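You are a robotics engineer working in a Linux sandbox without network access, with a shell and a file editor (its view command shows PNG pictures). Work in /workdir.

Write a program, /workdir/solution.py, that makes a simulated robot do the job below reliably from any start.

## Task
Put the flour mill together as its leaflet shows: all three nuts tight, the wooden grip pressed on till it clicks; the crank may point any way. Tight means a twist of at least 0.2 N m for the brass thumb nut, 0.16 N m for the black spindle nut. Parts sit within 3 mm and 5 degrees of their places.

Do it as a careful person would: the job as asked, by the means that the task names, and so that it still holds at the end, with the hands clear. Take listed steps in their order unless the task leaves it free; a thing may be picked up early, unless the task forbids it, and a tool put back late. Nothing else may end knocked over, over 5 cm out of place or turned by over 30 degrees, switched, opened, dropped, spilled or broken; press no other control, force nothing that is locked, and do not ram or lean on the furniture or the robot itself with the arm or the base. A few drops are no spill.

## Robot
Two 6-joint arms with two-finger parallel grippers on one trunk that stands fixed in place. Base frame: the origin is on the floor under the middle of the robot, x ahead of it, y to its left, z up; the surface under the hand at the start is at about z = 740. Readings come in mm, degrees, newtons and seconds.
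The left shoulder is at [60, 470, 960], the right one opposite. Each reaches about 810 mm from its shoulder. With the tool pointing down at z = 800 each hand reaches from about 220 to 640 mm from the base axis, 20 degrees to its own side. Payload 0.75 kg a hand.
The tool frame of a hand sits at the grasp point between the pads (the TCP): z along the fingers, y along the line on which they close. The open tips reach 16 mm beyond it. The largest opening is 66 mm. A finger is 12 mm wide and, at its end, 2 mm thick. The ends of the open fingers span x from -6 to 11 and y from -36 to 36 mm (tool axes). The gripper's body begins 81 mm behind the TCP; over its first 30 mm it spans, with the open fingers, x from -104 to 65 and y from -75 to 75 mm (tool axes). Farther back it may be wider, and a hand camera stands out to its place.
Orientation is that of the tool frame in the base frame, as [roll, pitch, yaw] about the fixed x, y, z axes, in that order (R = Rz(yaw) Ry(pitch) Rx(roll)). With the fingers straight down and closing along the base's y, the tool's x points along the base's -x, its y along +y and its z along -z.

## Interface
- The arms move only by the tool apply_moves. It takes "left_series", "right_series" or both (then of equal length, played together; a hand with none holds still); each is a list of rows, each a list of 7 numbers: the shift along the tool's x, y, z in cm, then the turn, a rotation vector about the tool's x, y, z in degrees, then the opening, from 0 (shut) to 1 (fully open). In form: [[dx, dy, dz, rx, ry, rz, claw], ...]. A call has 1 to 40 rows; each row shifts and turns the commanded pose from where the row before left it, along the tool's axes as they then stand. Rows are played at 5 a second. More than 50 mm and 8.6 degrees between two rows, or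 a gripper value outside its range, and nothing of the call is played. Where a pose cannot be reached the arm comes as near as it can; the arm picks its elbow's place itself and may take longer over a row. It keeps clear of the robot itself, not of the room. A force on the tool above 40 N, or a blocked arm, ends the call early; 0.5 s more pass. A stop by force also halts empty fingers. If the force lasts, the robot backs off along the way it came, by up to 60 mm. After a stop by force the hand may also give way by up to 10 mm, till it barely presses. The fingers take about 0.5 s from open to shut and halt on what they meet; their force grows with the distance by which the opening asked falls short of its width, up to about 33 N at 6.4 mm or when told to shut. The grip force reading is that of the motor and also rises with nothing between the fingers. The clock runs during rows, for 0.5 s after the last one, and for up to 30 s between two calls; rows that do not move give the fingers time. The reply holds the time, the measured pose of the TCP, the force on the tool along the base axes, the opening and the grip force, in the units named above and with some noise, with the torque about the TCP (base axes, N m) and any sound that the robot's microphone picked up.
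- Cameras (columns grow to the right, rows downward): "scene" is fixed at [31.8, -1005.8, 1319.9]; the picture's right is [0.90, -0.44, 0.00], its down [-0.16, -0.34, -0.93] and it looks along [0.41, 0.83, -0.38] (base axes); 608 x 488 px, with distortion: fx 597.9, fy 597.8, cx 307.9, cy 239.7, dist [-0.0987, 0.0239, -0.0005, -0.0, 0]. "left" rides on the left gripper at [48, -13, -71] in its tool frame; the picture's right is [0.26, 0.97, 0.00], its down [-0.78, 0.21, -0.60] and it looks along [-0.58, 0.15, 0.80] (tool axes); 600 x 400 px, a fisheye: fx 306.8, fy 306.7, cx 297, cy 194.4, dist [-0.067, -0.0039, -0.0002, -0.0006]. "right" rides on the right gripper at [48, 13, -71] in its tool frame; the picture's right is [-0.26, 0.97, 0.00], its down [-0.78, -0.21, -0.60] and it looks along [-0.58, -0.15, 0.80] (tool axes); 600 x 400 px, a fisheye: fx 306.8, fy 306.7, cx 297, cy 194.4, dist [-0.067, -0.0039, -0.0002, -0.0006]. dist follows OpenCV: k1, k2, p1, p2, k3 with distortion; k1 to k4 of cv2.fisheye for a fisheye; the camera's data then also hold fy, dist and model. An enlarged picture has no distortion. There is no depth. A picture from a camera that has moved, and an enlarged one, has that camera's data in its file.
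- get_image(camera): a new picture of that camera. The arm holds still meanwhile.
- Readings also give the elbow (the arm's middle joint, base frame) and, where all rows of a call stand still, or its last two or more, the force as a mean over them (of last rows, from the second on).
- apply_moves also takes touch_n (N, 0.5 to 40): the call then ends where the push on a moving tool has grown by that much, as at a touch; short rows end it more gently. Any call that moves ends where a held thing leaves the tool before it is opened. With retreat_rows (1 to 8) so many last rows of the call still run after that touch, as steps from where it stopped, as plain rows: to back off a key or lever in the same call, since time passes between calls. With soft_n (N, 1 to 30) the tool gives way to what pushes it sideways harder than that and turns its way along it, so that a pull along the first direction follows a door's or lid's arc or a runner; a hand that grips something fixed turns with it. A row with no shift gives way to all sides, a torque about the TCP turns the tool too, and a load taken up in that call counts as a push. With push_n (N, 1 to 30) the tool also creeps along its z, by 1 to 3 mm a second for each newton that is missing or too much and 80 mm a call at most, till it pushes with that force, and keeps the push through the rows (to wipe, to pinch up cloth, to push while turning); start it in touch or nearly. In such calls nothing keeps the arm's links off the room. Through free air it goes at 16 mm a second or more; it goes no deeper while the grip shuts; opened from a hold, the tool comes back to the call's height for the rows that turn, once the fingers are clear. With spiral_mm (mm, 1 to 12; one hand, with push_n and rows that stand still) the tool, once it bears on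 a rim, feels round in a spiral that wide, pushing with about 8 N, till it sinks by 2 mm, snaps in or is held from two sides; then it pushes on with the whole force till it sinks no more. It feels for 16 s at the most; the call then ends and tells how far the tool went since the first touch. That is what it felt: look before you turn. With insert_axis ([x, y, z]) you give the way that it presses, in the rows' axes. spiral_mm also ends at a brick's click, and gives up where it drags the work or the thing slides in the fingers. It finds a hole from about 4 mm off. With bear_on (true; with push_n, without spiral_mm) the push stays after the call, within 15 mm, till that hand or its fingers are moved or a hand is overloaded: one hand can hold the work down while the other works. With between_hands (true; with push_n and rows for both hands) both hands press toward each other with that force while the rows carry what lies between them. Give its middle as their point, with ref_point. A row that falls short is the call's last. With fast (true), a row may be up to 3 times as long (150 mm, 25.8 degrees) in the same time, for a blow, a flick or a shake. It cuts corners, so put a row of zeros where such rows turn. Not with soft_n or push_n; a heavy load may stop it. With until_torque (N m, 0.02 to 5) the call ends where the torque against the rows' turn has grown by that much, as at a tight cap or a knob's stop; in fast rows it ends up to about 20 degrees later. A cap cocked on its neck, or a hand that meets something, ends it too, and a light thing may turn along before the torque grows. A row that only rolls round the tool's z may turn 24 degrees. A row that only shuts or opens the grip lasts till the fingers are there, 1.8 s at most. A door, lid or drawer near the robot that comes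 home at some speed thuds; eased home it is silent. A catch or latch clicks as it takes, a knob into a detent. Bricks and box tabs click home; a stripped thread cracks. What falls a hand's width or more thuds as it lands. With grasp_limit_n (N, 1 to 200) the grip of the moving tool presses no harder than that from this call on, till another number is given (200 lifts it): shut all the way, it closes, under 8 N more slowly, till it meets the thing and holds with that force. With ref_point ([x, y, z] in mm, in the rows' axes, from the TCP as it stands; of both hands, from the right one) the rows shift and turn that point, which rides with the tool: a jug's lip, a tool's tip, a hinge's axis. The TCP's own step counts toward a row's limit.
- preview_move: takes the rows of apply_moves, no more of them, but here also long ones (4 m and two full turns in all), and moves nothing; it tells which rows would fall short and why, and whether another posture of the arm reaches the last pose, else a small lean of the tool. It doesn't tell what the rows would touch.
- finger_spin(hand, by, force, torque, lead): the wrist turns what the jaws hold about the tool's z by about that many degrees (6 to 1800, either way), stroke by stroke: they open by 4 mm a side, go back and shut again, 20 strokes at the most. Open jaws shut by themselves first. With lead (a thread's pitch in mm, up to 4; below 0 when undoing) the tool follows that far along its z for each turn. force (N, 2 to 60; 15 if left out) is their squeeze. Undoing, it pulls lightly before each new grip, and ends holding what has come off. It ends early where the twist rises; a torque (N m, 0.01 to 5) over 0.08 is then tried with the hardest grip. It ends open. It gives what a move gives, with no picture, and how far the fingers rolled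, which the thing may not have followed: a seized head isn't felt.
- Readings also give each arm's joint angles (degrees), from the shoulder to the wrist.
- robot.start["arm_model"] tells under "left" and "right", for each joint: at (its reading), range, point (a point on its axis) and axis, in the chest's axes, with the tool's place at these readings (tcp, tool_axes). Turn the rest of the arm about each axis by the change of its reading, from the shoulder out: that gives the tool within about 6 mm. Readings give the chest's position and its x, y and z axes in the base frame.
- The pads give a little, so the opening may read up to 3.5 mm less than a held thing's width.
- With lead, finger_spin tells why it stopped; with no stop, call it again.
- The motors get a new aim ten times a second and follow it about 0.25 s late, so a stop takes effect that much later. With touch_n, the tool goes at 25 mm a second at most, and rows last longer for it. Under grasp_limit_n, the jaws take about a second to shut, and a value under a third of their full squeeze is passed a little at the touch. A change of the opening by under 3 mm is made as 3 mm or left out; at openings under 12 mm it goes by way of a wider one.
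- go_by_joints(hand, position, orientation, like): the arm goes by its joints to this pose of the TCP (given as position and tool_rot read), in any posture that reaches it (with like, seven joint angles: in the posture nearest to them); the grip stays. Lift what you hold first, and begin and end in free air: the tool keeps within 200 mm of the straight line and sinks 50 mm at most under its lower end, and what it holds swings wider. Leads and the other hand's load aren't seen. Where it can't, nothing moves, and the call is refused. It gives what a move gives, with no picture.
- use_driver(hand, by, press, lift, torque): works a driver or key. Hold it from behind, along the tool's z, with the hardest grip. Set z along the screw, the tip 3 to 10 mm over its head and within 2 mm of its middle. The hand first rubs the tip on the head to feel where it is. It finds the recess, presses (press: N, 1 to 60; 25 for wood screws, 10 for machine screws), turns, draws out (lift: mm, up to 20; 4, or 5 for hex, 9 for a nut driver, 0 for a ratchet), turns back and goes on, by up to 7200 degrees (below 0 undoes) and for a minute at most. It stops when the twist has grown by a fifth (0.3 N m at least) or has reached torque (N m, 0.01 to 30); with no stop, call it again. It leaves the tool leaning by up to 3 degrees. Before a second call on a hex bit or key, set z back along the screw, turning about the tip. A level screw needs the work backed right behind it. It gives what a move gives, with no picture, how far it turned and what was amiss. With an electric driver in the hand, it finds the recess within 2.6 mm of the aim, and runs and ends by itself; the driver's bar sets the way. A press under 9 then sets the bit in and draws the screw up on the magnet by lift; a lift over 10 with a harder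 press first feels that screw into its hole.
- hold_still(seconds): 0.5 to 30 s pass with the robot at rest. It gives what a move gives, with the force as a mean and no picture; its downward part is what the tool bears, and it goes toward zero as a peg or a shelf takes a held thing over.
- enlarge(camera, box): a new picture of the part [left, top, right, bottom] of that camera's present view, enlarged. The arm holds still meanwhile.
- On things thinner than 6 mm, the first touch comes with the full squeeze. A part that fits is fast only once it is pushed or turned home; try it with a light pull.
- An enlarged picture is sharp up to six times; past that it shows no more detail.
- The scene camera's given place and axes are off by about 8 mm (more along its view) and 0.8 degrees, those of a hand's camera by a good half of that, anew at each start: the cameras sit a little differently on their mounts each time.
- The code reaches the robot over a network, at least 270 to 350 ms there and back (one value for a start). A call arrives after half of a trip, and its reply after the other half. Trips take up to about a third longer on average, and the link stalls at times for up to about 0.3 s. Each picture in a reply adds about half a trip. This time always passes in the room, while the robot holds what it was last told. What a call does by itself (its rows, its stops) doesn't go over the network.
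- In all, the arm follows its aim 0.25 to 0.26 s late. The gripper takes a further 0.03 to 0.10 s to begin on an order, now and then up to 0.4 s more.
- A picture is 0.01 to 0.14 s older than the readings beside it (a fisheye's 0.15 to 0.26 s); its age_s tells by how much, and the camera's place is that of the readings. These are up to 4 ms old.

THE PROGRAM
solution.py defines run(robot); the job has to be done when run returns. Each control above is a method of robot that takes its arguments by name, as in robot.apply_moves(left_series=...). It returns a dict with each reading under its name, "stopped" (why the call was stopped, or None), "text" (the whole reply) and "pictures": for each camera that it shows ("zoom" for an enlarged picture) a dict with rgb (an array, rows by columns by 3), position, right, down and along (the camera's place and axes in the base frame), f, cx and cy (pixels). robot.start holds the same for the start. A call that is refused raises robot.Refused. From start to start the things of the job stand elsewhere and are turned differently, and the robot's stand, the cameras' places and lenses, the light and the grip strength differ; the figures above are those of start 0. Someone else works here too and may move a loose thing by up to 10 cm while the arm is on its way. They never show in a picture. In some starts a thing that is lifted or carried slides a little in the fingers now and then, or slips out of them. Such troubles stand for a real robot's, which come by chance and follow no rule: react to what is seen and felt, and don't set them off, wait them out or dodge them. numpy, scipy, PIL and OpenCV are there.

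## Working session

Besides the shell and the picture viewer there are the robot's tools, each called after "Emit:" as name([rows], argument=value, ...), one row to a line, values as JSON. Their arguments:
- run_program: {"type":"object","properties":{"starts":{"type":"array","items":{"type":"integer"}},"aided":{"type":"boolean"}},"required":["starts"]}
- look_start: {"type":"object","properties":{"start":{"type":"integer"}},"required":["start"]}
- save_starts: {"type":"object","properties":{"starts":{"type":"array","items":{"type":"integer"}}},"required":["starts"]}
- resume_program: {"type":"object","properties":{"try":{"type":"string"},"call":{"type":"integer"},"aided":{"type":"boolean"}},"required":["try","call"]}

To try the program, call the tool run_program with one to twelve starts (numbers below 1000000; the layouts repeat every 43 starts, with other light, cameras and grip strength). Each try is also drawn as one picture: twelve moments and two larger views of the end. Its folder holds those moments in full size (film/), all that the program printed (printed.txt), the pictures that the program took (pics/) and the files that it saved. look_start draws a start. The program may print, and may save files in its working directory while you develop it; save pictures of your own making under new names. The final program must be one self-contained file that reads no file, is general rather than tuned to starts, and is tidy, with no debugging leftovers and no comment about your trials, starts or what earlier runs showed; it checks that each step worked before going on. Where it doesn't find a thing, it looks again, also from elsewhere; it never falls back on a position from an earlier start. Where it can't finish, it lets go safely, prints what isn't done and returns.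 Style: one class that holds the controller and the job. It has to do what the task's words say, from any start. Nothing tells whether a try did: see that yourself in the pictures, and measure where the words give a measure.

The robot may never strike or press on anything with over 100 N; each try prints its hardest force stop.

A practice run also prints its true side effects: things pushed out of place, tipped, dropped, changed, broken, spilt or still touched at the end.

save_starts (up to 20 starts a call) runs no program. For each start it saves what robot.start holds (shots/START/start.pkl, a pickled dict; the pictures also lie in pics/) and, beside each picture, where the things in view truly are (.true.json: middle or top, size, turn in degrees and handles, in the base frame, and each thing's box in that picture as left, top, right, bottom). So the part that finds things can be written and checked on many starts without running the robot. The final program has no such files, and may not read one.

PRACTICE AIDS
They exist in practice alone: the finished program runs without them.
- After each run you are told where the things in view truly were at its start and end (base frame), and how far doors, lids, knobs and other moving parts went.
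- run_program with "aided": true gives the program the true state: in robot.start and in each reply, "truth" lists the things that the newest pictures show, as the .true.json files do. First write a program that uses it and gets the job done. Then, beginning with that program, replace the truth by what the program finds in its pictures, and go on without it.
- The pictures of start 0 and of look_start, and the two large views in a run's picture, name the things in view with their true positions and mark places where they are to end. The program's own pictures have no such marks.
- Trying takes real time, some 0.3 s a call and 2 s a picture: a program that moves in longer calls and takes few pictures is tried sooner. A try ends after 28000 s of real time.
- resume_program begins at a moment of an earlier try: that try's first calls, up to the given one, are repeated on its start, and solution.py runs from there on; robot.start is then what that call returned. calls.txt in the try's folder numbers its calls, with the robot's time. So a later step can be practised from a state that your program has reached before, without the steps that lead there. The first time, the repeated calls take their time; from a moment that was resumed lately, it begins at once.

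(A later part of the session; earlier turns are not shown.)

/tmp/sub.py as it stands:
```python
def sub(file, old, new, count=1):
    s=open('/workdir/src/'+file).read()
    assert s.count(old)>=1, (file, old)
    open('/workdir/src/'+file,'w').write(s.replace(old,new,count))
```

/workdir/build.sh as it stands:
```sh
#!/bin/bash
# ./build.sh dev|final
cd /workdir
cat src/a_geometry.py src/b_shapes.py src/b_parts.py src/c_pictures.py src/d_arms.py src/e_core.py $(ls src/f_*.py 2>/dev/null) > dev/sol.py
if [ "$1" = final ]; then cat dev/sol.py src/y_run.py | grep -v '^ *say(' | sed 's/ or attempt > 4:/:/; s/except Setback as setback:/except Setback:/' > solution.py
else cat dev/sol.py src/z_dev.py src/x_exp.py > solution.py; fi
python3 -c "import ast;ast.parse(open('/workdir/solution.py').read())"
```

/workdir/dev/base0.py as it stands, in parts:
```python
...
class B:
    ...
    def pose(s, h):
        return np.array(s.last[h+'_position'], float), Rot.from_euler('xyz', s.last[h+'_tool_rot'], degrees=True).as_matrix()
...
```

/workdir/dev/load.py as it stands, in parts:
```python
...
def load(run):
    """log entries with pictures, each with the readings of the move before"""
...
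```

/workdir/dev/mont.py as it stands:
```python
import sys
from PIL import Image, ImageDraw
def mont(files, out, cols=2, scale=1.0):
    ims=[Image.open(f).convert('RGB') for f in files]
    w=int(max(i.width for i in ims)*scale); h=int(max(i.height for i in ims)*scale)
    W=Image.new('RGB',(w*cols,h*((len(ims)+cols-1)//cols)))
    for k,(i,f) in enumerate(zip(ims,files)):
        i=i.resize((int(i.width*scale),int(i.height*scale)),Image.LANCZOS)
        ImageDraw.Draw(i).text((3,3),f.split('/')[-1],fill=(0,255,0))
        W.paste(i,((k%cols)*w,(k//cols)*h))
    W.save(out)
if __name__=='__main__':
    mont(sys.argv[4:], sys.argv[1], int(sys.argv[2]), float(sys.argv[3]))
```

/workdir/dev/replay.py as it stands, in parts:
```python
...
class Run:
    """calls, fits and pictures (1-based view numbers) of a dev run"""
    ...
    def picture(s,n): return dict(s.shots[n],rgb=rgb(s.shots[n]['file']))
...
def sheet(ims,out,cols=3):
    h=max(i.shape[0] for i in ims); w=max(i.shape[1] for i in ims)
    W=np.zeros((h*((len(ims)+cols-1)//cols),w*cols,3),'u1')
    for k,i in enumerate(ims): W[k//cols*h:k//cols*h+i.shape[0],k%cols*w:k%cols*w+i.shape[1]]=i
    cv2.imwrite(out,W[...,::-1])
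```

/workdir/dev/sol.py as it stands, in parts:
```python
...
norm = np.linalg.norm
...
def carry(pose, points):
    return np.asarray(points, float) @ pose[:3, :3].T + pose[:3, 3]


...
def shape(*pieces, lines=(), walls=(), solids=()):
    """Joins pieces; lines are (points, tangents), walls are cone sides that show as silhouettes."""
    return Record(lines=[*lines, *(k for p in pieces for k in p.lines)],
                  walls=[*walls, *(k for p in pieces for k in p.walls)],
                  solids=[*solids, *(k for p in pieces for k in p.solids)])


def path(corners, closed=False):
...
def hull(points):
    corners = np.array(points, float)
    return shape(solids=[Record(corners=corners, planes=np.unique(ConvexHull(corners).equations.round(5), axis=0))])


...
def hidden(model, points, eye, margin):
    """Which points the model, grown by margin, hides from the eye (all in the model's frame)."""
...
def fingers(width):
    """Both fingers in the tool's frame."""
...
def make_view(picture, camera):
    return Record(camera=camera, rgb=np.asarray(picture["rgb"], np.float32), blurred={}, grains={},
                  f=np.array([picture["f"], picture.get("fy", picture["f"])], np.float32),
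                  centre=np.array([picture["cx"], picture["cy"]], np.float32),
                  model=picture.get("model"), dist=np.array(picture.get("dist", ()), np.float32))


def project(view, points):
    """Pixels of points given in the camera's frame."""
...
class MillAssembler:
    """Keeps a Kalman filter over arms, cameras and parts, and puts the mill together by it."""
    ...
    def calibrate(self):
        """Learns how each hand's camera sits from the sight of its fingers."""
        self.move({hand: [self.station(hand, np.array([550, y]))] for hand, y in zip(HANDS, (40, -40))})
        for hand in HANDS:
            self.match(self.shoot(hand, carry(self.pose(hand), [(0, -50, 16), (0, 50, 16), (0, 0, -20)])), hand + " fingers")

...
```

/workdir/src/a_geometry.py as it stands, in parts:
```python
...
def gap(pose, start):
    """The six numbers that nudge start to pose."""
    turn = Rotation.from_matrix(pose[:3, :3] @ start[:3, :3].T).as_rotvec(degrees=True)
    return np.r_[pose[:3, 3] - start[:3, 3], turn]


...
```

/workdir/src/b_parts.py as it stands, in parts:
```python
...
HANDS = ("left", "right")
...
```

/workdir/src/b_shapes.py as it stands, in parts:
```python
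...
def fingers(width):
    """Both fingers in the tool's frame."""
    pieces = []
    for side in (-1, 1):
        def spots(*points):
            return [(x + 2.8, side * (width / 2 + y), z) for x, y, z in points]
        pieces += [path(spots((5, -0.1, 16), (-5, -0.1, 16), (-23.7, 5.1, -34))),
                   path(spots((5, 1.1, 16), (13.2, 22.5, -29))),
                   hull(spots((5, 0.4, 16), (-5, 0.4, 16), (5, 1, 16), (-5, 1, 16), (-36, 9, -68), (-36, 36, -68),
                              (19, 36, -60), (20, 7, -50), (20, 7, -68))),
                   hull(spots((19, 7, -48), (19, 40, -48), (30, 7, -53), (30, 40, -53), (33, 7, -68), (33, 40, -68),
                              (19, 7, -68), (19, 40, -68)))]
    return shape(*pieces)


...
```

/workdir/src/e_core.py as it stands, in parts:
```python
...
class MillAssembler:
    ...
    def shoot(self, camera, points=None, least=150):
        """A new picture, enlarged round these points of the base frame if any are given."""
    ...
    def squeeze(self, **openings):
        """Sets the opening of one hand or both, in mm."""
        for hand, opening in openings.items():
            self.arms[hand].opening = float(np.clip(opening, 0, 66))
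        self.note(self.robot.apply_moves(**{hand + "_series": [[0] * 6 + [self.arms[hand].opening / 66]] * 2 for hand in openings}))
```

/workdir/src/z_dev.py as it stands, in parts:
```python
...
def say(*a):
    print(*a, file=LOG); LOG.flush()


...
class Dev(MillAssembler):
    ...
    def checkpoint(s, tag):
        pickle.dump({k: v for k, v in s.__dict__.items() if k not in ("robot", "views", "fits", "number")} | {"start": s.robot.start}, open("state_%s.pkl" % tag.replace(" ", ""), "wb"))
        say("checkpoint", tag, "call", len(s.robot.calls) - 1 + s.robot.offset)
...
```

Emit:
run_program(starts=[32,33,34,35,36,37])

```text
start 32: the program ran to its end; ended at 2039 s after 1055 calls; force stops 0; side effects: none; picture: runs/056_start32/film.png
truly, at the start (base frame, mm): red mill body middle [555.0, 1.0, 835.0], turned -90.0 degrees; flour drawer middle [500.0, -155.0, 767.0], turned -90.0 degrees; grey millstone middle [439.0, 188.0, 759.0], turned -85.0 degrees; brass bush middle [507.0, 325.0, 754.0], turned -85.0 degrees; drive shaft middle [655.0, 193.0, 798.0], turned -85.0 degrees; beige millstone middle [429.0, 297.0, 760.0], turned -85.0 degrees; wooden stone casing middle [549.0, 196.0, 771.0], turned -85.0 degrees; copper hopper middle [615.0, 317.0, 770.0], turned -85.0 degrees; black pillar middle [677.0, -180.0, 791.0], turned -90.0 degrees; black pillar middle [677.0, -280.0, 791.0], turned -90.0 degrees; red bridge bar middle [620.0, -230.0, 762.0], turned -90.0 degrees; mill crank middle [558.0, -278.0, 765.0], turned -90.0 degrees; brass thumb nut middle [500.0, -235.0, 757.0], turned -90.0 degrees; brass thumb nut middle [500.0, -305.0, 757.0], turned -90.0 degrees; black spindle nut middle [440.0, -235.0, 758.0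], turned -90.0 degrees; wooden crank grip middle [440.0, -305.0, 770.0], turned -90.0 degrees
truly, at the end (base frame, mm): red mill body middle [303.0, 0.0, 835.0], turned -30.0 degrees; flour drawer middle [287.0, -26.0, 768.0], turned -30.0 degrees; grey millstone middle [304.0, 0.0, 804.0], turned -104.0 degrees; brass bush middle [304.0, 0.0, 817.0], turned -141.0 degrees; drive shaft middle [303.0, 0.0, 870.0], turned -101.0 degrees; beige millstone middle [304.0, 1.0, 823.0], turned -101.0 degrees; wooden stone casing middle [303.0, 1.0, 816.0], turned -126.0 degrees; copper hopper middle [304.0, 0.0, 854.0], turned -123.0 degrees; black pillar middle [247.0, 31.0, 836.0], turned 0.0 degrees; black pillar middle [358.0, -32.0, 836.0], turned -60.0 degrees; red bridge bar middle [303.0, 1.0, 881.0], turned -30.0 degrees; mill crank middle [297.0, -36.0, 919.0], turned -101.0 degrees; brass thumb nut middle [248.0, 32.0, 892.0], turned -47.0 degrees; brass thumb nut middle [359.0, -32.0, 892.0], turned -55.0 degrees; black spindle nut middle [303.0, 0.0, 927.0], turned 116.0 degrees; wooden crank grip middle [290.0, -75.0, 933.0], turned -57.0 degrees
The mill is put together.

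start 33: the program ran to its end; ended at 2033 s after 1038 calls; force stops 0; side effects: none; picture: runs/056_start33/film.png
truly, at the start (base frame, mm): red mill body middle [558.0, 19.0, 835.0], turned -107.0 degrees; flour drawer middle [500.0, -155.0, 767.0], turned -90.0 degrees; grey millstone middle [459.0, 207.0, 759.0], turned -90.0 degrees; brass bush middle [538.0, 338.0, 754.0], turned -90.0 degrees; drive shaft middle [674.0, 194.0, 798.0], turned -90.0 degrees; beige millstone middle [458.0, 317.0, 760.0], turned -90.0 degrees; wooden stone casing middle [569.0, 206.0, 771.0], turned -90.0 degrees; copper hopper middle [645.0, 321.0, 770.0], turned -90.0 degrees; black pillar middle [677.0, -180.0, 791.0], turned -90.0 degrees; black pillar middle [677.0, -280.0, 791.0], turned -90.0 degrees; red bridge bar middle [620.0, -230.0, 762.0], turned -90.0 degrees; mill crank middle [558.0, -278.0, 765.0], turned -90.0 degrees; brass thumb nut middle [500.0, -235.0, 757.0], turned -90.0 degrees; brass thumb nut middle [500.0, -305.0, 757.0], turned -90.0 degrees; black spindle nut middle [440.0, -235.0, 758.0], turned -90.0 degrees; wooden crank grip middle [440.0, -305.0, 770.0], turned -90.0 degrees
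truly, at the end (base frame, mm): red mill body middle [295.0, -4.0, 835.0], turned -30.0 degrees; flour drawer middle [279.0, -30.0, 768.0], turned -30.0 degrees; grey millstone middle [295.0, -4.0, 804.0], turned -113.0 degrees; drive shaft middle [295.0, -4.0, 870.0], turned -161.0 degrees; beige millstone middle [295.0, -3.0, 823.0], turned -100.0 degrees; wooden stone casing middle [293.0, -4.0, 816.0], turned -41.0 degrees; copper hopper middle [294.0, -4.0, 854.0], turned -179.0 degrees; black pillar middle [350.0, -36.0, 836.0], turned -65.0 degrees; black pillar middle [239.0, 28.0, 836.0], turned -34.0 degrees; red bridge bar middle [295.0, -5.0, 881.0], turned -30.0 degrees; mill crank middle [288.0, -41.0, 919.0], turned -101.0 degrees; brass thumb nut middle [239.0, 28.0, 892.0], turned -132.0 degrees; brass thumb nut middle [350.0, -36.0, 892.0], turned 174.0 degrees; black spindle nut middle [295.0, -4.0, 927.0], turned -136.0 degrees; wooden crank grip middle [281.0, -80.0, 933.0], turned -58.0 degrees
The mill is put together.

start 34: the program ran to its end; ended at 1922 s after 972 calls; force stops 0; side effects: none; picture: runs/056_start34/film.png
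truly, at the start (base frame, mm): red mill body middle [549.0, 13.0, 835.0], turned -92.0 degrees; flour drawer middle [500.0, -155.0, 767.0], turned -90.0 degrees; grey millstone middle [430.0, 200.0, 759.0], turned -93.0 degrees; brass bush middle [517.0, 325.0, 754.0], turned -93.0 degrees; drive shaft middle [643.0, 172.0, 798.0], turned -93.0 degrees; beige millstone middle [436.0, 310.0, 760.0], turned -93.0 degrees; wooden stone casing middle [539.0, 191.0, 771.0], turned -93.0 degrees; copper hopper middle [623.0, 301.0, 770.0], turned -93.0 degrees; black pillar middle [677.0, -180.0, 791.0], turned -90.0 degrees; black pillar middle [677.0, -280.0, 791.0], turned -90.0 degrees; red bridge bar middle [620.0, -230.0, 762.0], turned -90.0 degrees; mill crank middle [558.0, -278.0, 765.0], turned -90.0 degrees; brass thumb nut middle [500.0, -235.0, 757.0], turned -90.0 degrees; brass thumb nut middle [500.0, -305.0, 757.0], turned -90.0 degrees; black spindle nut middle [440.0, -235.0, 758.0], turned -90.0 degrees; wooden crank grip middle [440.0, -305.0, 770.0], turned -90.0 degrees
truly, at the end (base frame, mm): red mill body middle [298.0, -5.0, 835.0], turned -29.0 degrees; flour drawer middle [283.0, -31.0, 768.0], turned -29.0 degrees; grey millstone middle [299.0, -5.0, 804.0], turned -114.0 degrees; drive shaft middle [298.0, -5.0, 870.0], turned -163.0 degrees; beige millstone middle [298.0, -5.0, 823.0], turned -101.0 degrees; wooden stone casing middle [298.0, -5.0, 816.0], turned -175.0 degrees; copper hopper middle [299.0, -6.0, 854.0], turned -164.0 degrees; black pillar middle [354.0, -36.0, 836.0], turned 30.0 degrees; black pillar middle [243.0, 26.0, 836.0], turned -41.0 degrees; red bridge bar middle [298.0, -4.0, 881.0], turned 151.0 degrees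; mill crank middle [289.0, -41.0, 919.0], turned -104.0 degrees; brass thumb nut middle [354.0, -36.0, 892.0], turned -3.0 degrees; brass thumb nut middle [243.0, 27.0, 892.0], turned -57.0 degrees; black spindle nut middle [298.0, -5.0, 927.0], turned -33.0 degrees; wooden crank grip middle [280.0, -80.0, 933.0], turned -56.0 degrees; millstone board middle [538.0, 254.0, 752.0], turned -93.0 degrees
The mill is put together.

start 35: the program ran to its end; ended at 420 s after 225 calls; force stops 0; side effects: none; picture: runs/056_start35/film.png
truly, at the start (base frame, mm): red mill body middle [559.0, 14.0, 835.0], turned -107.0 degrees; flour drawer middle [500.0, -155.0, 767.0], turned -90.0 degrees; grey millstone middle [431.0, 210.0, 759.0], turned -91.0 degrees; brass bush middle [513.0, 339.0, 754.0], turned -91.0 degrees; drive shaft middle [646.0, 192.0, 798.0], turned -91.0 degrees; beige millstone middle [432.0, 320.0, 760.0], turned -91.0 degrees; wooden stone casing middle [541.0, 207.0, 771.0], turned -91.0 degrees; copper hopper middle [620.0, 320.0, 770.0], turned -91.0 degrees; black pillar middle [677.0, -180.0, 791.0], turned -90.0 degrees; black pillar middle [677.0, -280.0, 791.0], turned -90.0 degrees; red bridge bar middle [620.0, -230.0, 762.0], turned -90.0 degrees; mill crank middle [558.0, -278.0, 765.0], turned -90.0 degrees; brass thumb nut middle [500.0, -235.0, 757.0], turned -90.0 degrees; brass thumb nut middle [500.0, -305.0, 757.0], turned -90.0 degrees; black spindle nut middle [440.0, -235.0, 758.0], turned -90.0 degrees; wooden crank grip middle [440.0, -305.0, 770.0], turned -90.0 degrees
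truly, at the end (base frame, mm): red mill body middle [391.0, 4.0, 835.0], turned -28.0 degrees; flour drawer middle [509.0, -148.0, 767.0], turned -91.0 degrees; grey millstone middle [431.0, 210.0, 759.0], turned -91.0 degrees; brass bush middle [513.0, 339.0, 754.0], turned -91.0 degrees; drive shaft middle [646.0, 192.0, 798.0], turned -91.0 degrees; beige millstone middle [432.0, 320.0, 760.0], turned -91.0 degrees; wooden stone casing middle [541.0, 207.0, 771.0], turned -91.0 degrees; copper hopper middle [620.0, 320.0, 770.0], turned -91.0 degrees; black pillar middle [677.0, -180.0, 791.0], turned -90.0 degrees; black pillar middle [677.0, -280.0, 791.0], turned -90.0 degrees; red bridge bar middle [620.0, -230.0, 762.0], turned -90.0 degrees; mill crank middle [558.0, -278.0, 765.0], turned -90.0 degrees; brass thumb nut middle [500.0, -305.0, 757.0], turned -90.0 degrees; black spindle nut middle [440.0, -235.0, 758.0], turned -90.0 degrees; wooden crank grip middle [440.0, -305.0, 770.0], turned -90.0 degrees; crank board middle [555.0, -230.0, 752.0], turned -90.0 degrees
Stopped, as the drawer does not show in the fingers. Not done: drawer, grey stone, bush, shaft, beige stone, casing, hopper, pillar 1, pillar 2, bridge, thumb nut 1, thumb nut 2, crank, spindle nut, grip

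start 36: the program ran to its end; ended at 1874 s after 932 calls; force stops 0; side effects: none; picture: runs/056_start36/film.png
truly, at the start (base frame, mm): red mill body middle [532.0, 30.0, 835.0], turned -84.0 degrees; flour drawer middle [500.0, -155.0, 767.0], turned -90.0 degrees; grey millstone middle [439.0, 193.0, 759.0], turned -87.0 degrees; brass bush middle [513.0, 327.0, 754.0], turned -87.0 degrees; drive shaft middle [655.0, 189.0, 798.0], turned -87.0 degrees; beige millstone middle [434.0, 303.0, 760.0], turned -87.0 degrees; wooden stone casing middle [549.0, 197.0, 771.0], turned -87.0 degrees; copper hopper middle [621.0, 314.0, 770.0], turned -87.0 degrees; black pillar middle [677.0, -180.0, 791.0], turned -90.0 degrees; black pillar middle [677.0, -280.0, 791.0], turned -90.0 degrees; red bridge bar middle [620.0, -230.0, 762.0], turned -90.0 degrees; mill crank middle [558.0, -278.0, 765.0], turned -90.0 degrees; brass thumb nut middle [500.0, -235.0, 757.0], turned -90.0 degrees; brass thumb nut middle [500.0, -305.0, 757.0], turned -90.0 degrees; black spindle nut middle [440.0, -235.0, 758.0], turned -90.0 degrees; wooden crank grip middle [440.0, -305.0, 770.0], turned -90.0 degrees
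truly, at the end (base frame, mm): red mill body middle [298.0, -1.0, 835.0], turned -31.0 degrees; flour drawer middle [282.0, -27.0, 768.0], turned -31.0 degrees; grey millstone middle [298.0, -1.0, 804.0], turned 164.0 degrees; drive shaft middle [298.0, -1.0, 870.0], turned -161.0 degrees; beige millstone middle [298.0, -1.0, 823.0], turned -101.0 degrees; wooden stone casing middle [299.0, -2.0, 816.0], turned -175.0 degrees; copper hopper middle [298.0, -2.0, 854.0], turned -136.0 degrees; black pillar middle [244.0, 31.0, 836.0], turned -45.0 degrees; black pillar middle [353.0, -34.0, 836.0], turned 43.0 degrees; red bridge bar middle [297.0, -1.0, 881.0], turned -31.0 degrees; mill crank middle [291.0, -38.0, 919.0], turned -101.0 degrees; brass thumb nut middle [353.0, -34.0, 892.0], turned -121.0 degrees; brass thumb nut middle [243.0, 32.0, 892.0], turned -148.0 degrees; black spindle nut middle [298.0, -1.0, 927.0], turned -63.0 degrees; wooden crank grip middle [284.0, -77.0, 933.0], turned -55.0 degrees; millstone board middle [541.0, 258.0, 752.0], turned -87.0 degrees
The mill is put together.

start 37: the program ran to its end; ended at 1787 s after 927 calls; force stops 0; side effects: none; picture: runs/056_start37/film.png
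truly, at the start (base frame, mm): red mill body middle [526.0, 29.0, 835.0], turned -79.0 degrees; flour drawer middle [500.0, -155.0, 767.0], turned -90.0 degrees; grey millstone middle [456.0, 193.0, 759.0], turned -84.0 degrees; brass bush middle [523.0, 331.0, 754.0], turned -84.0 degrees; drive shaft middle [672.0, 200.0, 798.0], turned -84.0 degrees; beige millstone middle [445.0, 303.0, 760.0], turned -84.0 degrees; wooden stone casing middle [566.0, 202.0, 771.0], turned -84.0 degrees; copper hopper middle [631.0, 323.0, 770.0], turned -84.0 degrees; black pillar middle [677.0, -180.0, 791.0], turned -90.0 degrees; black pillar middle [677.0, -280.0, 791.0], turned -90.0 degrees; red bridge bar middle [620.0, -230.0, 762.0], turned -90.0 degrees; mill crank middle [558.0, -278.0, 765.0], turned -90.0 degrees; brass thumb nut middle [500.0, -235.0, 757.0], turned -90.0 degrees; brass thumb nut middle [500.0, -305.0, 757.0], turned -90.0 degrees; black spindle nut middle [440.0, -235.0, 758.0], turned -90.0 degrees; wooden crank grip middle [440.0, -305.0, 770.0], turned -90.0 degrees
truly, at the end (base frame, mm): red mill body middle [299.0, -6.0, 835.0], turned -30.0 degrees; flour drawer middle [283.0, -31.0, 768.0], turned -30.0 degrees; grey millstone middle [299.0, -5.0, 804.0], turned -111.0 degrees; brass bush middle [300.0, -6.0, 817.0], turned -137.0 degrees; drive shaft middle [300.0, -6.0, 870.0], turned -163.0 degrees; beige millstone middle [299.0, -6.0, 823.0], turned -102.0 degrees; wooden stone casing middle [299.0, -5.0, 816.0], turned -163.0 degrees; copper hopper middle [299.0, -6.0, 854.0], turned -135.0 degrees; black pillar middle [244.0, 26.0, 836.0], turned -41.0 degrees; black pillar middle [354.0, -37.0, 836.0], turned 39.0 degrees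; red bridge bar middle [300.0, -6.0, 881.0], turned -30.0 degrees; mill crank middle [291.0, -42.0, 919.0], turned -104.0 degrees; brass thumb nut middle [244.0, 26.0, 892.0], turned -58.0 degrees; brass thumb nut middle [355.0, -38.0, 892.0], turned 155.0 degrees; black spindle nut middle [299.0, -6.0, 927.0], turned -174.0 degrees; wooden crank grip middle [282.0, -81.0, 933.0], turned -59.0 degrees
The mill is put together.
```

```bash
cd /workdir; P=runs/056_start35/pics; L=$(ls $P | grep zoom.png | sort -n | awk -F_ '{print $1}' | tail -36 | tr '\n' ' '); echo $L; python3 dev/mont.py /tmp/m1.png 5 0.5 $(for n in $L; do echo $P/${n}_zoom.png; done | head -15)
```

```text
073 075 076 079 080 092 093 095 096 108 109 111 113 125 126 129 131 146 148 154 163 166 180 182 189 197 200 205 214 216 229 231 236 245 247 254
```

View /tmp/m1.png

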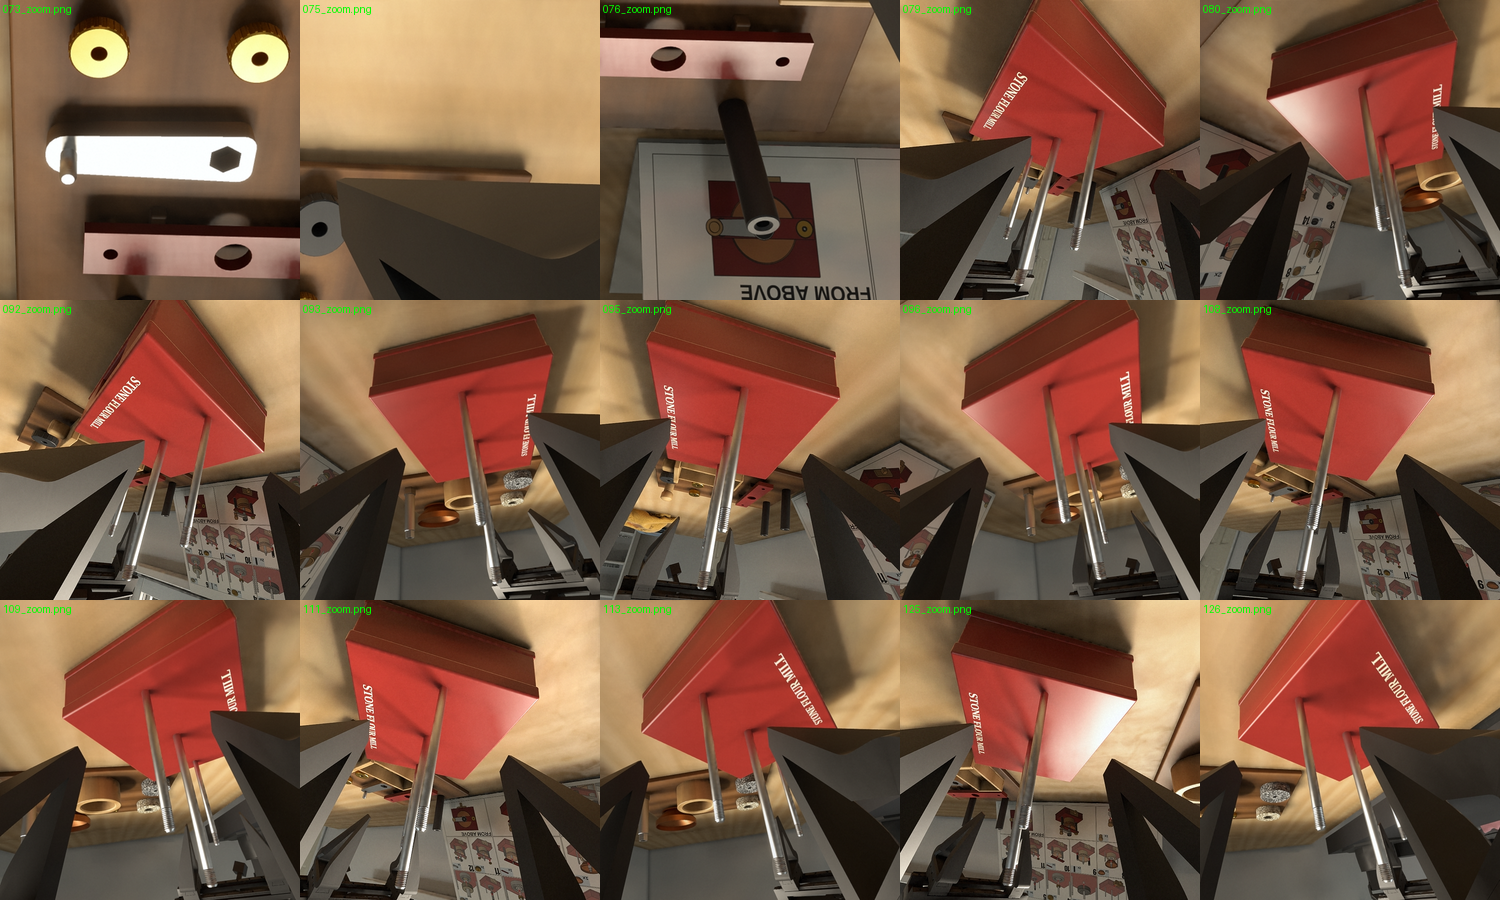

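```bash
cd /workdir; P=runs/056_start35/pics; python3 dev/mont.py /tmp/m1.png 4 0.6 $(for n in 129 131 146 148 154 189 205 254; do echo $P/${n}_zoom.png; done); sed -n '95,135p' runs/056_start35/calls.txt | tr '\n' ';'
```

```text
95 205.9 s apply_moves;96 208.1 s apply_moves;97 209.9 s apply_moves;98 211.4 s apply_moves;99 212.8 s apply_moves;100 214.7 s apply_moves;101 216.1 s apply_moves;102 216.4 s enlarge;103 217.3 s enlarge;104 225.1 s apply_moves;105 225.4 s enlarge;106 228.3 s apply_moves;107 228.7 s enlarge;108 230.5 s apply_moves;109 232.5 s apply_moves;110 234.0 s apply_moves;111 235.4 s apply_moves;112 237.2 s apply_moves;113 239.0 s apply_moves;114 240.7 s apply_moves;115 242.1 s apply_moves;116 243.5 s apply_moves;117 245.5 s apply_moves;118 247.1 s apply_moves;119 249.8 s apply_moves;120 250.1 s enlarge;121 253.0 s apply_moves;122 253.3 s enlarge;123 255.2 s apply_moves;124 257.2 s apply_moves;125 258.6 s apply_moves;126 260.1 s apply_moves;127 261.9 s apply_moves;128 262.3 s enlarge;129 264.3 s apply_moves;130 265.9 s apply_moves;131 267.3 s apply_moves;132 268.7 s apply_moves;133 270.8 s apply_moves;134 272.4 s apply_moves;135 275.0 s apply_moves;
```

View /tmp/m1.png

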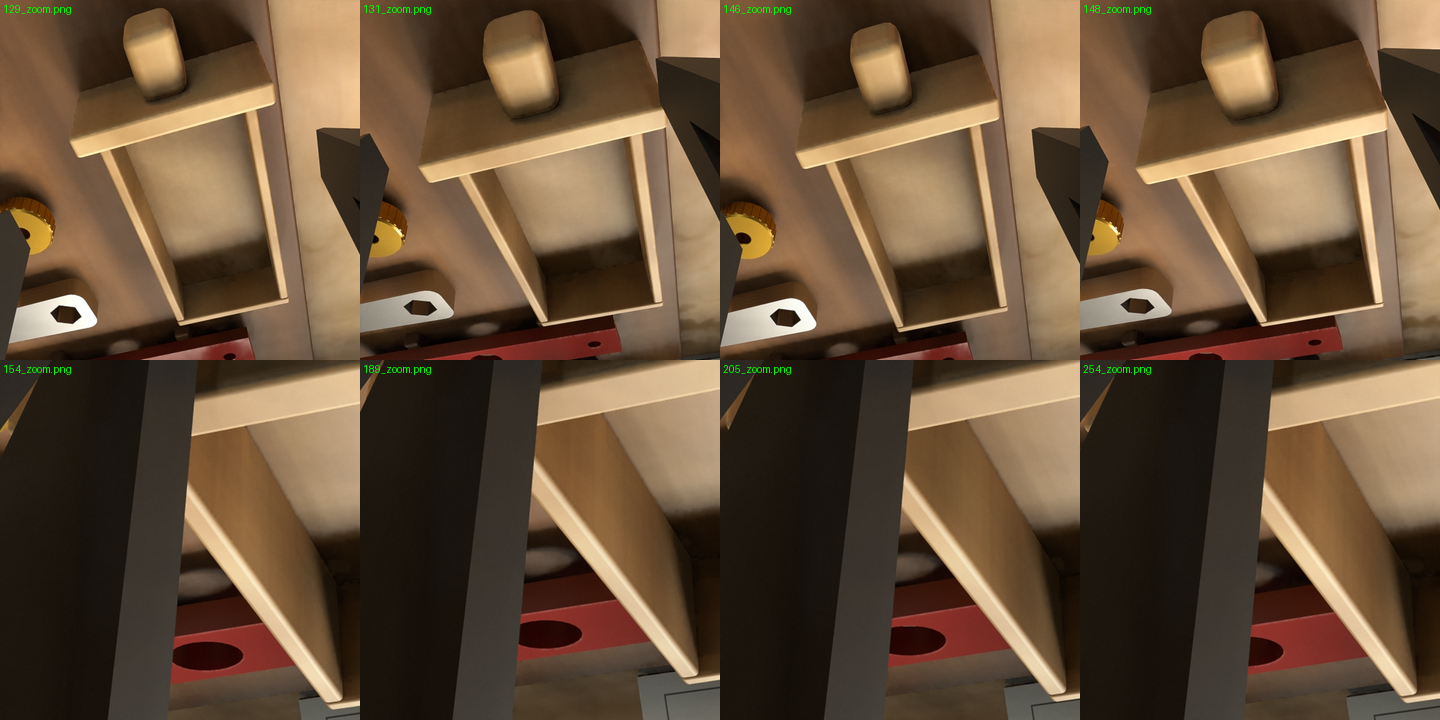

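```bash
cd /workdir; cat > src/x_exp.py <<'E'
def experiment(s):
    s.calibrate()
    for h, a in s.arms.items(): say("note", h, "mount", gap(s.items[h + " camera"].pose, a.mount), s.items[h + " camera"].pose[:3, 3])
    s.checkpoint("cal")
    for w in (40, 26, 15, 2):
        s.squeeze(left=w, right=w); s.squeeze(left=w, right=w)
        for h in HANDS: s.shoot(h)
    print("done")
E
./build.sh dev; grep -h "mount" runs/04[357]*/log.txt runs/05[345]*/log.txt | grep flaws | sed -E 's/^(left|right).*mount/\1/' | awk '{print}' | cut -c1-32 | sort | uniq | awk 'NR%2==0' | tr '\n' ';' ; grep -n "def hidden" -A22 src/a_geometry.py
```

```text
left [ 1.06 -1.28 -2.   -0.01  0;left [ 2.58  1.67 -0.39 -0.33  0;left [ 3.27 -3.09 -2.76 -0.    0;left [ 3.47 -1.31 -2.24  0.19  0;left [ 4.2  -5.59 -5.48 -0.08 -0;left [ 6.2   1.63 -2.03 -0.09  0;left [-0.72 -2.84  2.75  0.14  0;left [-1.78 -2.33 -1.24  0.3   0;left [-1.92 -4.21  0.33 -0.19  0;left [-2.25 -1.56  2.32 -0.07 -0;left [-2.49  0.71 -1.89  0.2  -0;left [-3.04 -5.87  2.06  0.01  0;left [-3.54  0.32  1.17  0.1   0;left [-5.94  5.4   2.61 -0.09  0;right [ 0.29  2.32 -8.    0.68  ;right [ 0.57  0.33 -1.6  -0.1  -;right [ 1.19  2.13 -7.76  0.48 -;right [ 2.23  0.68 -4.88  0.25  ;right [ 2.89 -0.71 -5.77  0.24 -;right [ 5.02  4.22 -0.29 -0.11 -;right [-0.33  1.01 -1.71  0.11 -;right [-0.65  1.97  0.2   0.17  ;right [-1.1   1.23  3.8   0.09 -;right [-2.05  2.82  1.87  0.07  ;right [-3.64  3.13  1.38  0.32  ;right [-4.16  1.32  3.33  0.07 -;right [-5.3   1.23  3.27  0.25 -;right [-6.85  1.05  5.93  0.39  ;right [2.11 0.89 2.54 0.08 0.36 ;171:def hidden(model, points, eye, margin):
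172-    """Which points the model, grown by margin, hides from the eye (all in the model's frame)."""
173-    ray = eye - points
174-    mask = np.zeros(len(points), bool)
175-    for solid in model.solids:
176-        planes = solid.planes
177-        if planes is None:
178-            (x, y), r = solid.at, solid.outer[:, 0].max()
179-            planes = np.array([[1, 0, 0, -x - r], [-1, 0, 0, x - r], [0, 1, 0, -y - r], [0, -1, 0, y - r],
180-                               [0, 0, 1, -solid.outer[-1, 1]], [0, 0, -1, solid.outer[0, 1]]])
181-        rate = ray @ planes[:, :3].T
182-        rate[np.abs(rate) < 1e-9] = 1e-9
183-        cut = (margin - points @ planes[:, :3].T - planes[:, 3]) / rate
184-        enter = np.where(rate < 0, cut, 0).max(1).clip(0)
185-        leave = np.where(rate > 0, cut, 1).min(1).clip(None, 1)
186-        met = np.flatnonzero(enter < leave)
187-        if solid.planes is None and len(met):
188-            steps = enter[met, None] + (leave - enter)[met, None] * np.linspace(0, 1, 24)
189-            probe = points[met, None] + steps[..., None] * ray[met, None]
190-            radius = norm(probe[..., :2] - solid.at, axis=-1)
191-            bore = np.interp(probe[..., 2], solid.bore[:, 1], solid.bore[:, 0])
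192-            beyond = radius > np.interp(probe[..., 2], solid.outer[:, 1], solid.outer[:, 0]) + margin
193-            met = met[~beyond.all(1) & ~((radius < bore - margin) & (bore > 0)).all(1)]
```

Emit:
run_program(starts=[35], aided=true)

```text
start 35: the program ran to its end; ended at 19 s after 19 calls; force stops 0; side effects: none; picture: runs/057_start35/film.png
truly, at the start (base frame, mm): red mill body middle [559.0, 14.0, 835.0], turned -107.0 degrees; flour drawer middle [500.0, -155.0, 767.0], turned -90.0 degrees; grey millstone middle [431.0, 210.0, 759.0], turned -91.0 degrees; brass bush middle [513.0, 339.0, 754.0], turned -91.0 degrees; drive shaft middle [646.0, 192.0, 798.0], turned -91.0 degrees; beige millstone middle [432.0, 320.0, 760.0], turned -91.0 degrees; wooden stone casing middle [541.0, 207.0, 771.0], turned -91.0 degrees; copper hopper middle [620.0, 320.0, 770.0], turned -91.0 degrees; black pillar middle [677.0, -180.0, 791.0], turned -90.0 degrees; black pillar middle [677.0, -280.0, 791.0], turned -90.0 degrees; red bridge bar middle [620.0, -230.0, 762.0], turned -90.0 degrees; mill crank middle [558.0, -278.0, 765.0], turned -90.0 degrees; brass thumb nut middle [500.0, -235.0, 757.0], turned -90.0 degrees; brass thumb nut middle [500.0, -305.0, 757.0], turned -90.0 degrees; black spindle nut middle [440.0, -235.0, 758.0], turned -90.0 degrees; wooden crank grip middle [440.0, -305.0, 770.0], turned -90.0 degrees
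truly, at the end (base frame, mm): red mill body middle [559.0, 14.0, 835.0], turned -107.0 degrees; flour drawer middle [500.0, -155.0, 767.0], turned -90.0 degrees; grey millstone middle [431.0, 210.0, 759.0], turned -91.0 degrees; brass bush middle [513.0, 339.0, 754.0], turned -91.0 degrees; drive shaft middle [646.0, 192.0, 798.0], turned -91.0 degrees; beige millstone middle [432.0, 320.0, 760.0], turned -91.0 degrees; wooden stone casing middle [541.0, 207.0, 771.0], turned -91.0 degrees; copper hopper middle [620.0, 320.0, 770.0], turned -91.0 degrees; black pillar middle [677.0, -180.0, 791.0], turned -90.0 degrees; black pillar middle [677.0, -280.0, 791.0], turned -90.0 degrees; red bridge bar middle [620.0, -230.0, 762.0], turned -90.0 degrees; mill crank middle [558.0, -278.0, 765.0], turned -90.0 degrees; brass thumb nut middle [500.0, -235.0, 757.0], turned -90.0 degrees; brass thumb nut middle [500.0, -305.0, 757.0], turned -90.0 degrees; black spindle nut middle [440.0, -235.0, 758.0], turned -90.0 degrees; wooden crank grip middle [440.0, -305.0, 770.0], turned -90.0 degrees
done
```

```bash
cd /workdir; grep -E "^note|fingers" runs/057_start35/log.txt; ls runs/057_start35
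```

```text
   v001 left  left fingers  ok  0.91 n 238 u2.2 [ 0.1  1.  -0.  -0.6 -0.5 -0.5] 0.3s
   v002 right right fingers ok  0.86 n 228 u2.6 [-2.  -8.  -6.8  0.1 -0.1  0.4] 0.3s
note left mount [-1.49 -1.35 -0.6  -0.11  0.68 -0.49] [ 47.06 -13.84 -71.05]
note right mount [-6.82  5.01 -7.03 -0.02  0.11  0.33] [ 42.97  17.76 -77.04]
calls.txt
film
film.png
log.txt
pics
printed.txt
solution.py
state_cal.pkl
tap.pkl
v001.jpg
v002.jpg
v003.jpg
v004.jpg
v005.jpg
v006.jpg
v007.jpg
v008.jpg
v009.jpg
v010.jpg
```

```bash
cd /workdir; cat > /tmp/mask.py <<'E'
import sys,pickle; sys.path.insert(0,'/workdir/dev')
from replay import *
import sol
from sol import *
R=Run('057_start35'); st=pickle.load(open(R.dir+'/state_cal.pkl','rb')); st.pop('start')
j=MillAssembler.__new__(MillAssembler); j.__dict__.update(st)
ims=[]
for n in (4,6,8,10):
    p=R.picture(n); v=make_view(p,'right camera'); w=R.calls[R.shots[n]['call']-2][2]['right_width']
    cam=j.items['right camera'].pose
    a=np.radians(np.mgrid[0:60:0.7,0:360:1.0].reshape(2,-1)); P=150*np.c_[np.sin(a[0])*np.cos(a[1]),np.sin(a[0])*np.sin(a[1]),np.cos(a[0])]
    im=np.clip((p['rgb']/255.)**0.5*255,0,255).astype('u1'); m=fingers(round(w,1))
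    for s,c in zip(m.solids,((255,0,0),(255,255,0),(0,255,0),(0,128,255))):
        h=hidden(shape(solids=[s]),carry(cam,P),cam[:3,3],1.0)
        for u,vv in project(v,P[h][::3]).round().astype(int):
            if 0<=u<600 and 0<=vv<400: im[vv,u]=c
    print(w); ims.append(im)
sheet(ims,'/tmp/m1.png',2)
E
python3 /tmp/mask.py
```

```text
40.0
26.0
15.2
2.0
```

View /tmp/m1.png

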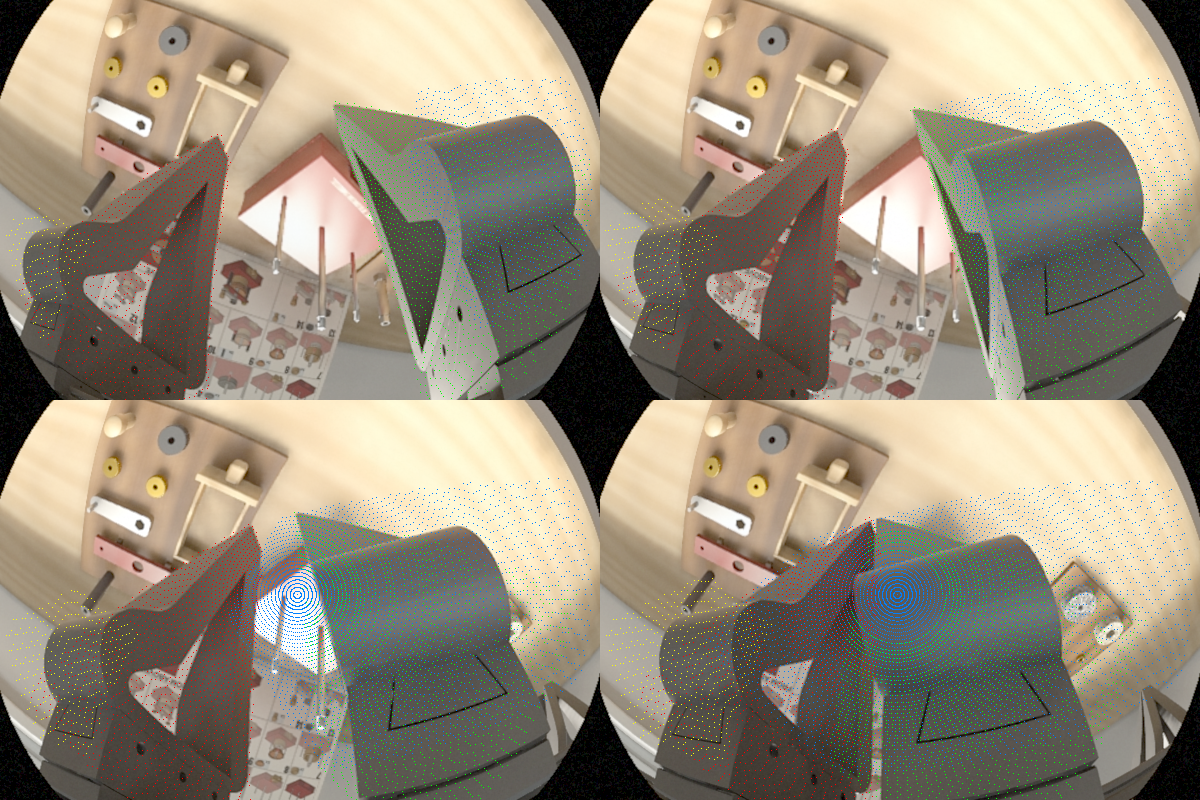

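```bash
cd /workdir; cat > /tmp/mask2.py <<'E'
import sys,pickle; sys.path.insert(0,'/workdir/dev')
from replay import *
import sol
from sol import *
from scipy.optimize import least_squares
R=Run('057_start35'); st=pickle.load(open(R.dir+'/state_cal.pkl','rb')); st.pop('start')
j=MillAssembler.__new__(MillAssembler); j.__dict__.update(st)
p=R.picture(8); v=make_view(p,'right camera'); cam=j.items['right camera'].pose
def ray(u,w):
    r=least_squares(lambda a:project(v,np.array([a[0],a[1],1.0]))-[u,w],[0,0],diff_step=1e-3,x_scale=1).x; d=cam[:3,:3]@np.r_[r,1]; return d/norm(d)
print(cam[:3,3])
for name,px in dict(top_in=(312,165),top_mid=(390,143),top_out=(460,127),out_mid=(505,175),base_out=(515,238),base_in=(352,272),w40_top_in=(430,143),w40_top_out=(525,116),w40_base_in=(460,250),w40_base_out=(576,212),w2_top_in=(255,173),w2_top_out=(410,135),w2_base_in=(274,288),w2_base_out=(464,255)).items():
    d=ray(*px); print(name,d,'slope dx/dz %.2f'%(d[0]/d[2]),'dy/dxz %.3f'%(d[1]/np.hypot(d[0],d[2])))
E
python3 /tmp/mask2.py
```

```text
[ 42.97  17.76 -77.04]
top_in [-0.51 -0.09  0.86] slope dx/dz -0.60 dy/dxz -0.089
top_mid [-0.49  0.18  0.85] slope dx/dz -0.57 dy/dxz 0.179
top_out [-0.45  0.41  0.79] slope dx/dz -0.56 dy/dxz 0.449
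out_mid [-0.56  0.52  0.65] slope dx/dz -0.86 dy/dxz 0.602
base_out [-0.7   0.51  0.51] slope dx/dz -1.38 dy/dxz 0.586
base_in [-0.79 -0.03  0.61] slope dx/dz -1.28 dy/dxz -0.030
w40_top_in [-0.5   0.3   0.81] slope dx/dz -0.61 dy/dxz 0.319
w40_top_out [-0.39  0.61  0.69] slope dx/dz -0.56 dy/dxz 0.778
w40_base_in [-0.75  0.33  0.57] slope dx/dz -1.32 dy/dxz 0.347
w40_base_out [-0.58  0.7   0.42] slope dx/dz -1.38 dy/dxz 0.981
w2_top_in [-0.48 -0.27  0.83] slope dx/dz -0.57 dy/dxz -0.283
w2_top_out [-0.47  0.25  0.85] slope dx/dz -0.56 dy/dxz 0.254
w2_base_in [-0.76 -0.28  0.58] slope dx/dz -1.31 dy/dxz -0.296
w2_base_out [-0.76  0.34  0.55] slope dx/dz -1.38 dy/dxz 0.358
```

```bash
cd /workdir; cat > /tmp/e2.py <<'E'
import sys; sys.path.insert(0,'/tmp')
from sub import sub
sub('b_shapes.py','''                   hull(spots((19, 7, -48), (19, 40, -48), (30, 7, -53), (30, 40, -53), (33, 7, -68), (33, 40, -68),
                              (19, 7, -68), (19, 40, -68)))]''','''                   hull(spots(*((x, y, z) for x, z in ((17, -46), (23.5, -48.5), (25.5, -53), (24, -58), (17, -60)) for y in (8, 29))))]''')
E
python3 /tmp/e2.py; ./build.sh dev; cat > /tmp/mask.py <<'E'
import sys,pickle; sys.path.insert(0,'/workdir/dev')
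from replay import *
import sol
from sol import *
R=Run('057_start35'); st=pickle.load(open(R.dir+'/state_cal.pkl','rb')); st.pop('start')
j=MillAssembler.__new__(MillAssembler); j.__dict__.update(st)
ims=[]
for n,w in ((4,40),(8,15.2),(3,40),(7,15.2)):
    p=R.picture(n); h=p['camera']; v=make_view(p,h+' camera')
    cam=j.items[h+' camera'].pose
    a=np.radians(np.mgrid[-60:60:0.8,-60:60:0.8].reshape(2,-1)); r=np.hypot(*a)+1e-9; P=150*np.c_[np.sin(r)*a[0]/r,np.sin(r)*a[1]/r,np.cos(r)]; P=P[r<1]
    im=np.clip((p['rgb']/255.)**0.5*255,0,255).astype('u1'); m=fingers(round(w,1))
    for s,c in zip(m.solids,((255,0,0),(255,255,0),(0,255,0),(0,128,255))):
        hd=hidden(shape(solids=[s]),carry(cam,P),cam[:3,3],1.0)
        for u,vv in project(v,P[hd]).round().astype(int):
            if 0<=u<600 and 0<=vv<400: im[vv,u]=c
    ims.append(im)
sheet(ims,'/tmp/m1.png',2)
E
python3 /tmp/mask.py
```

```text
(no output)
```

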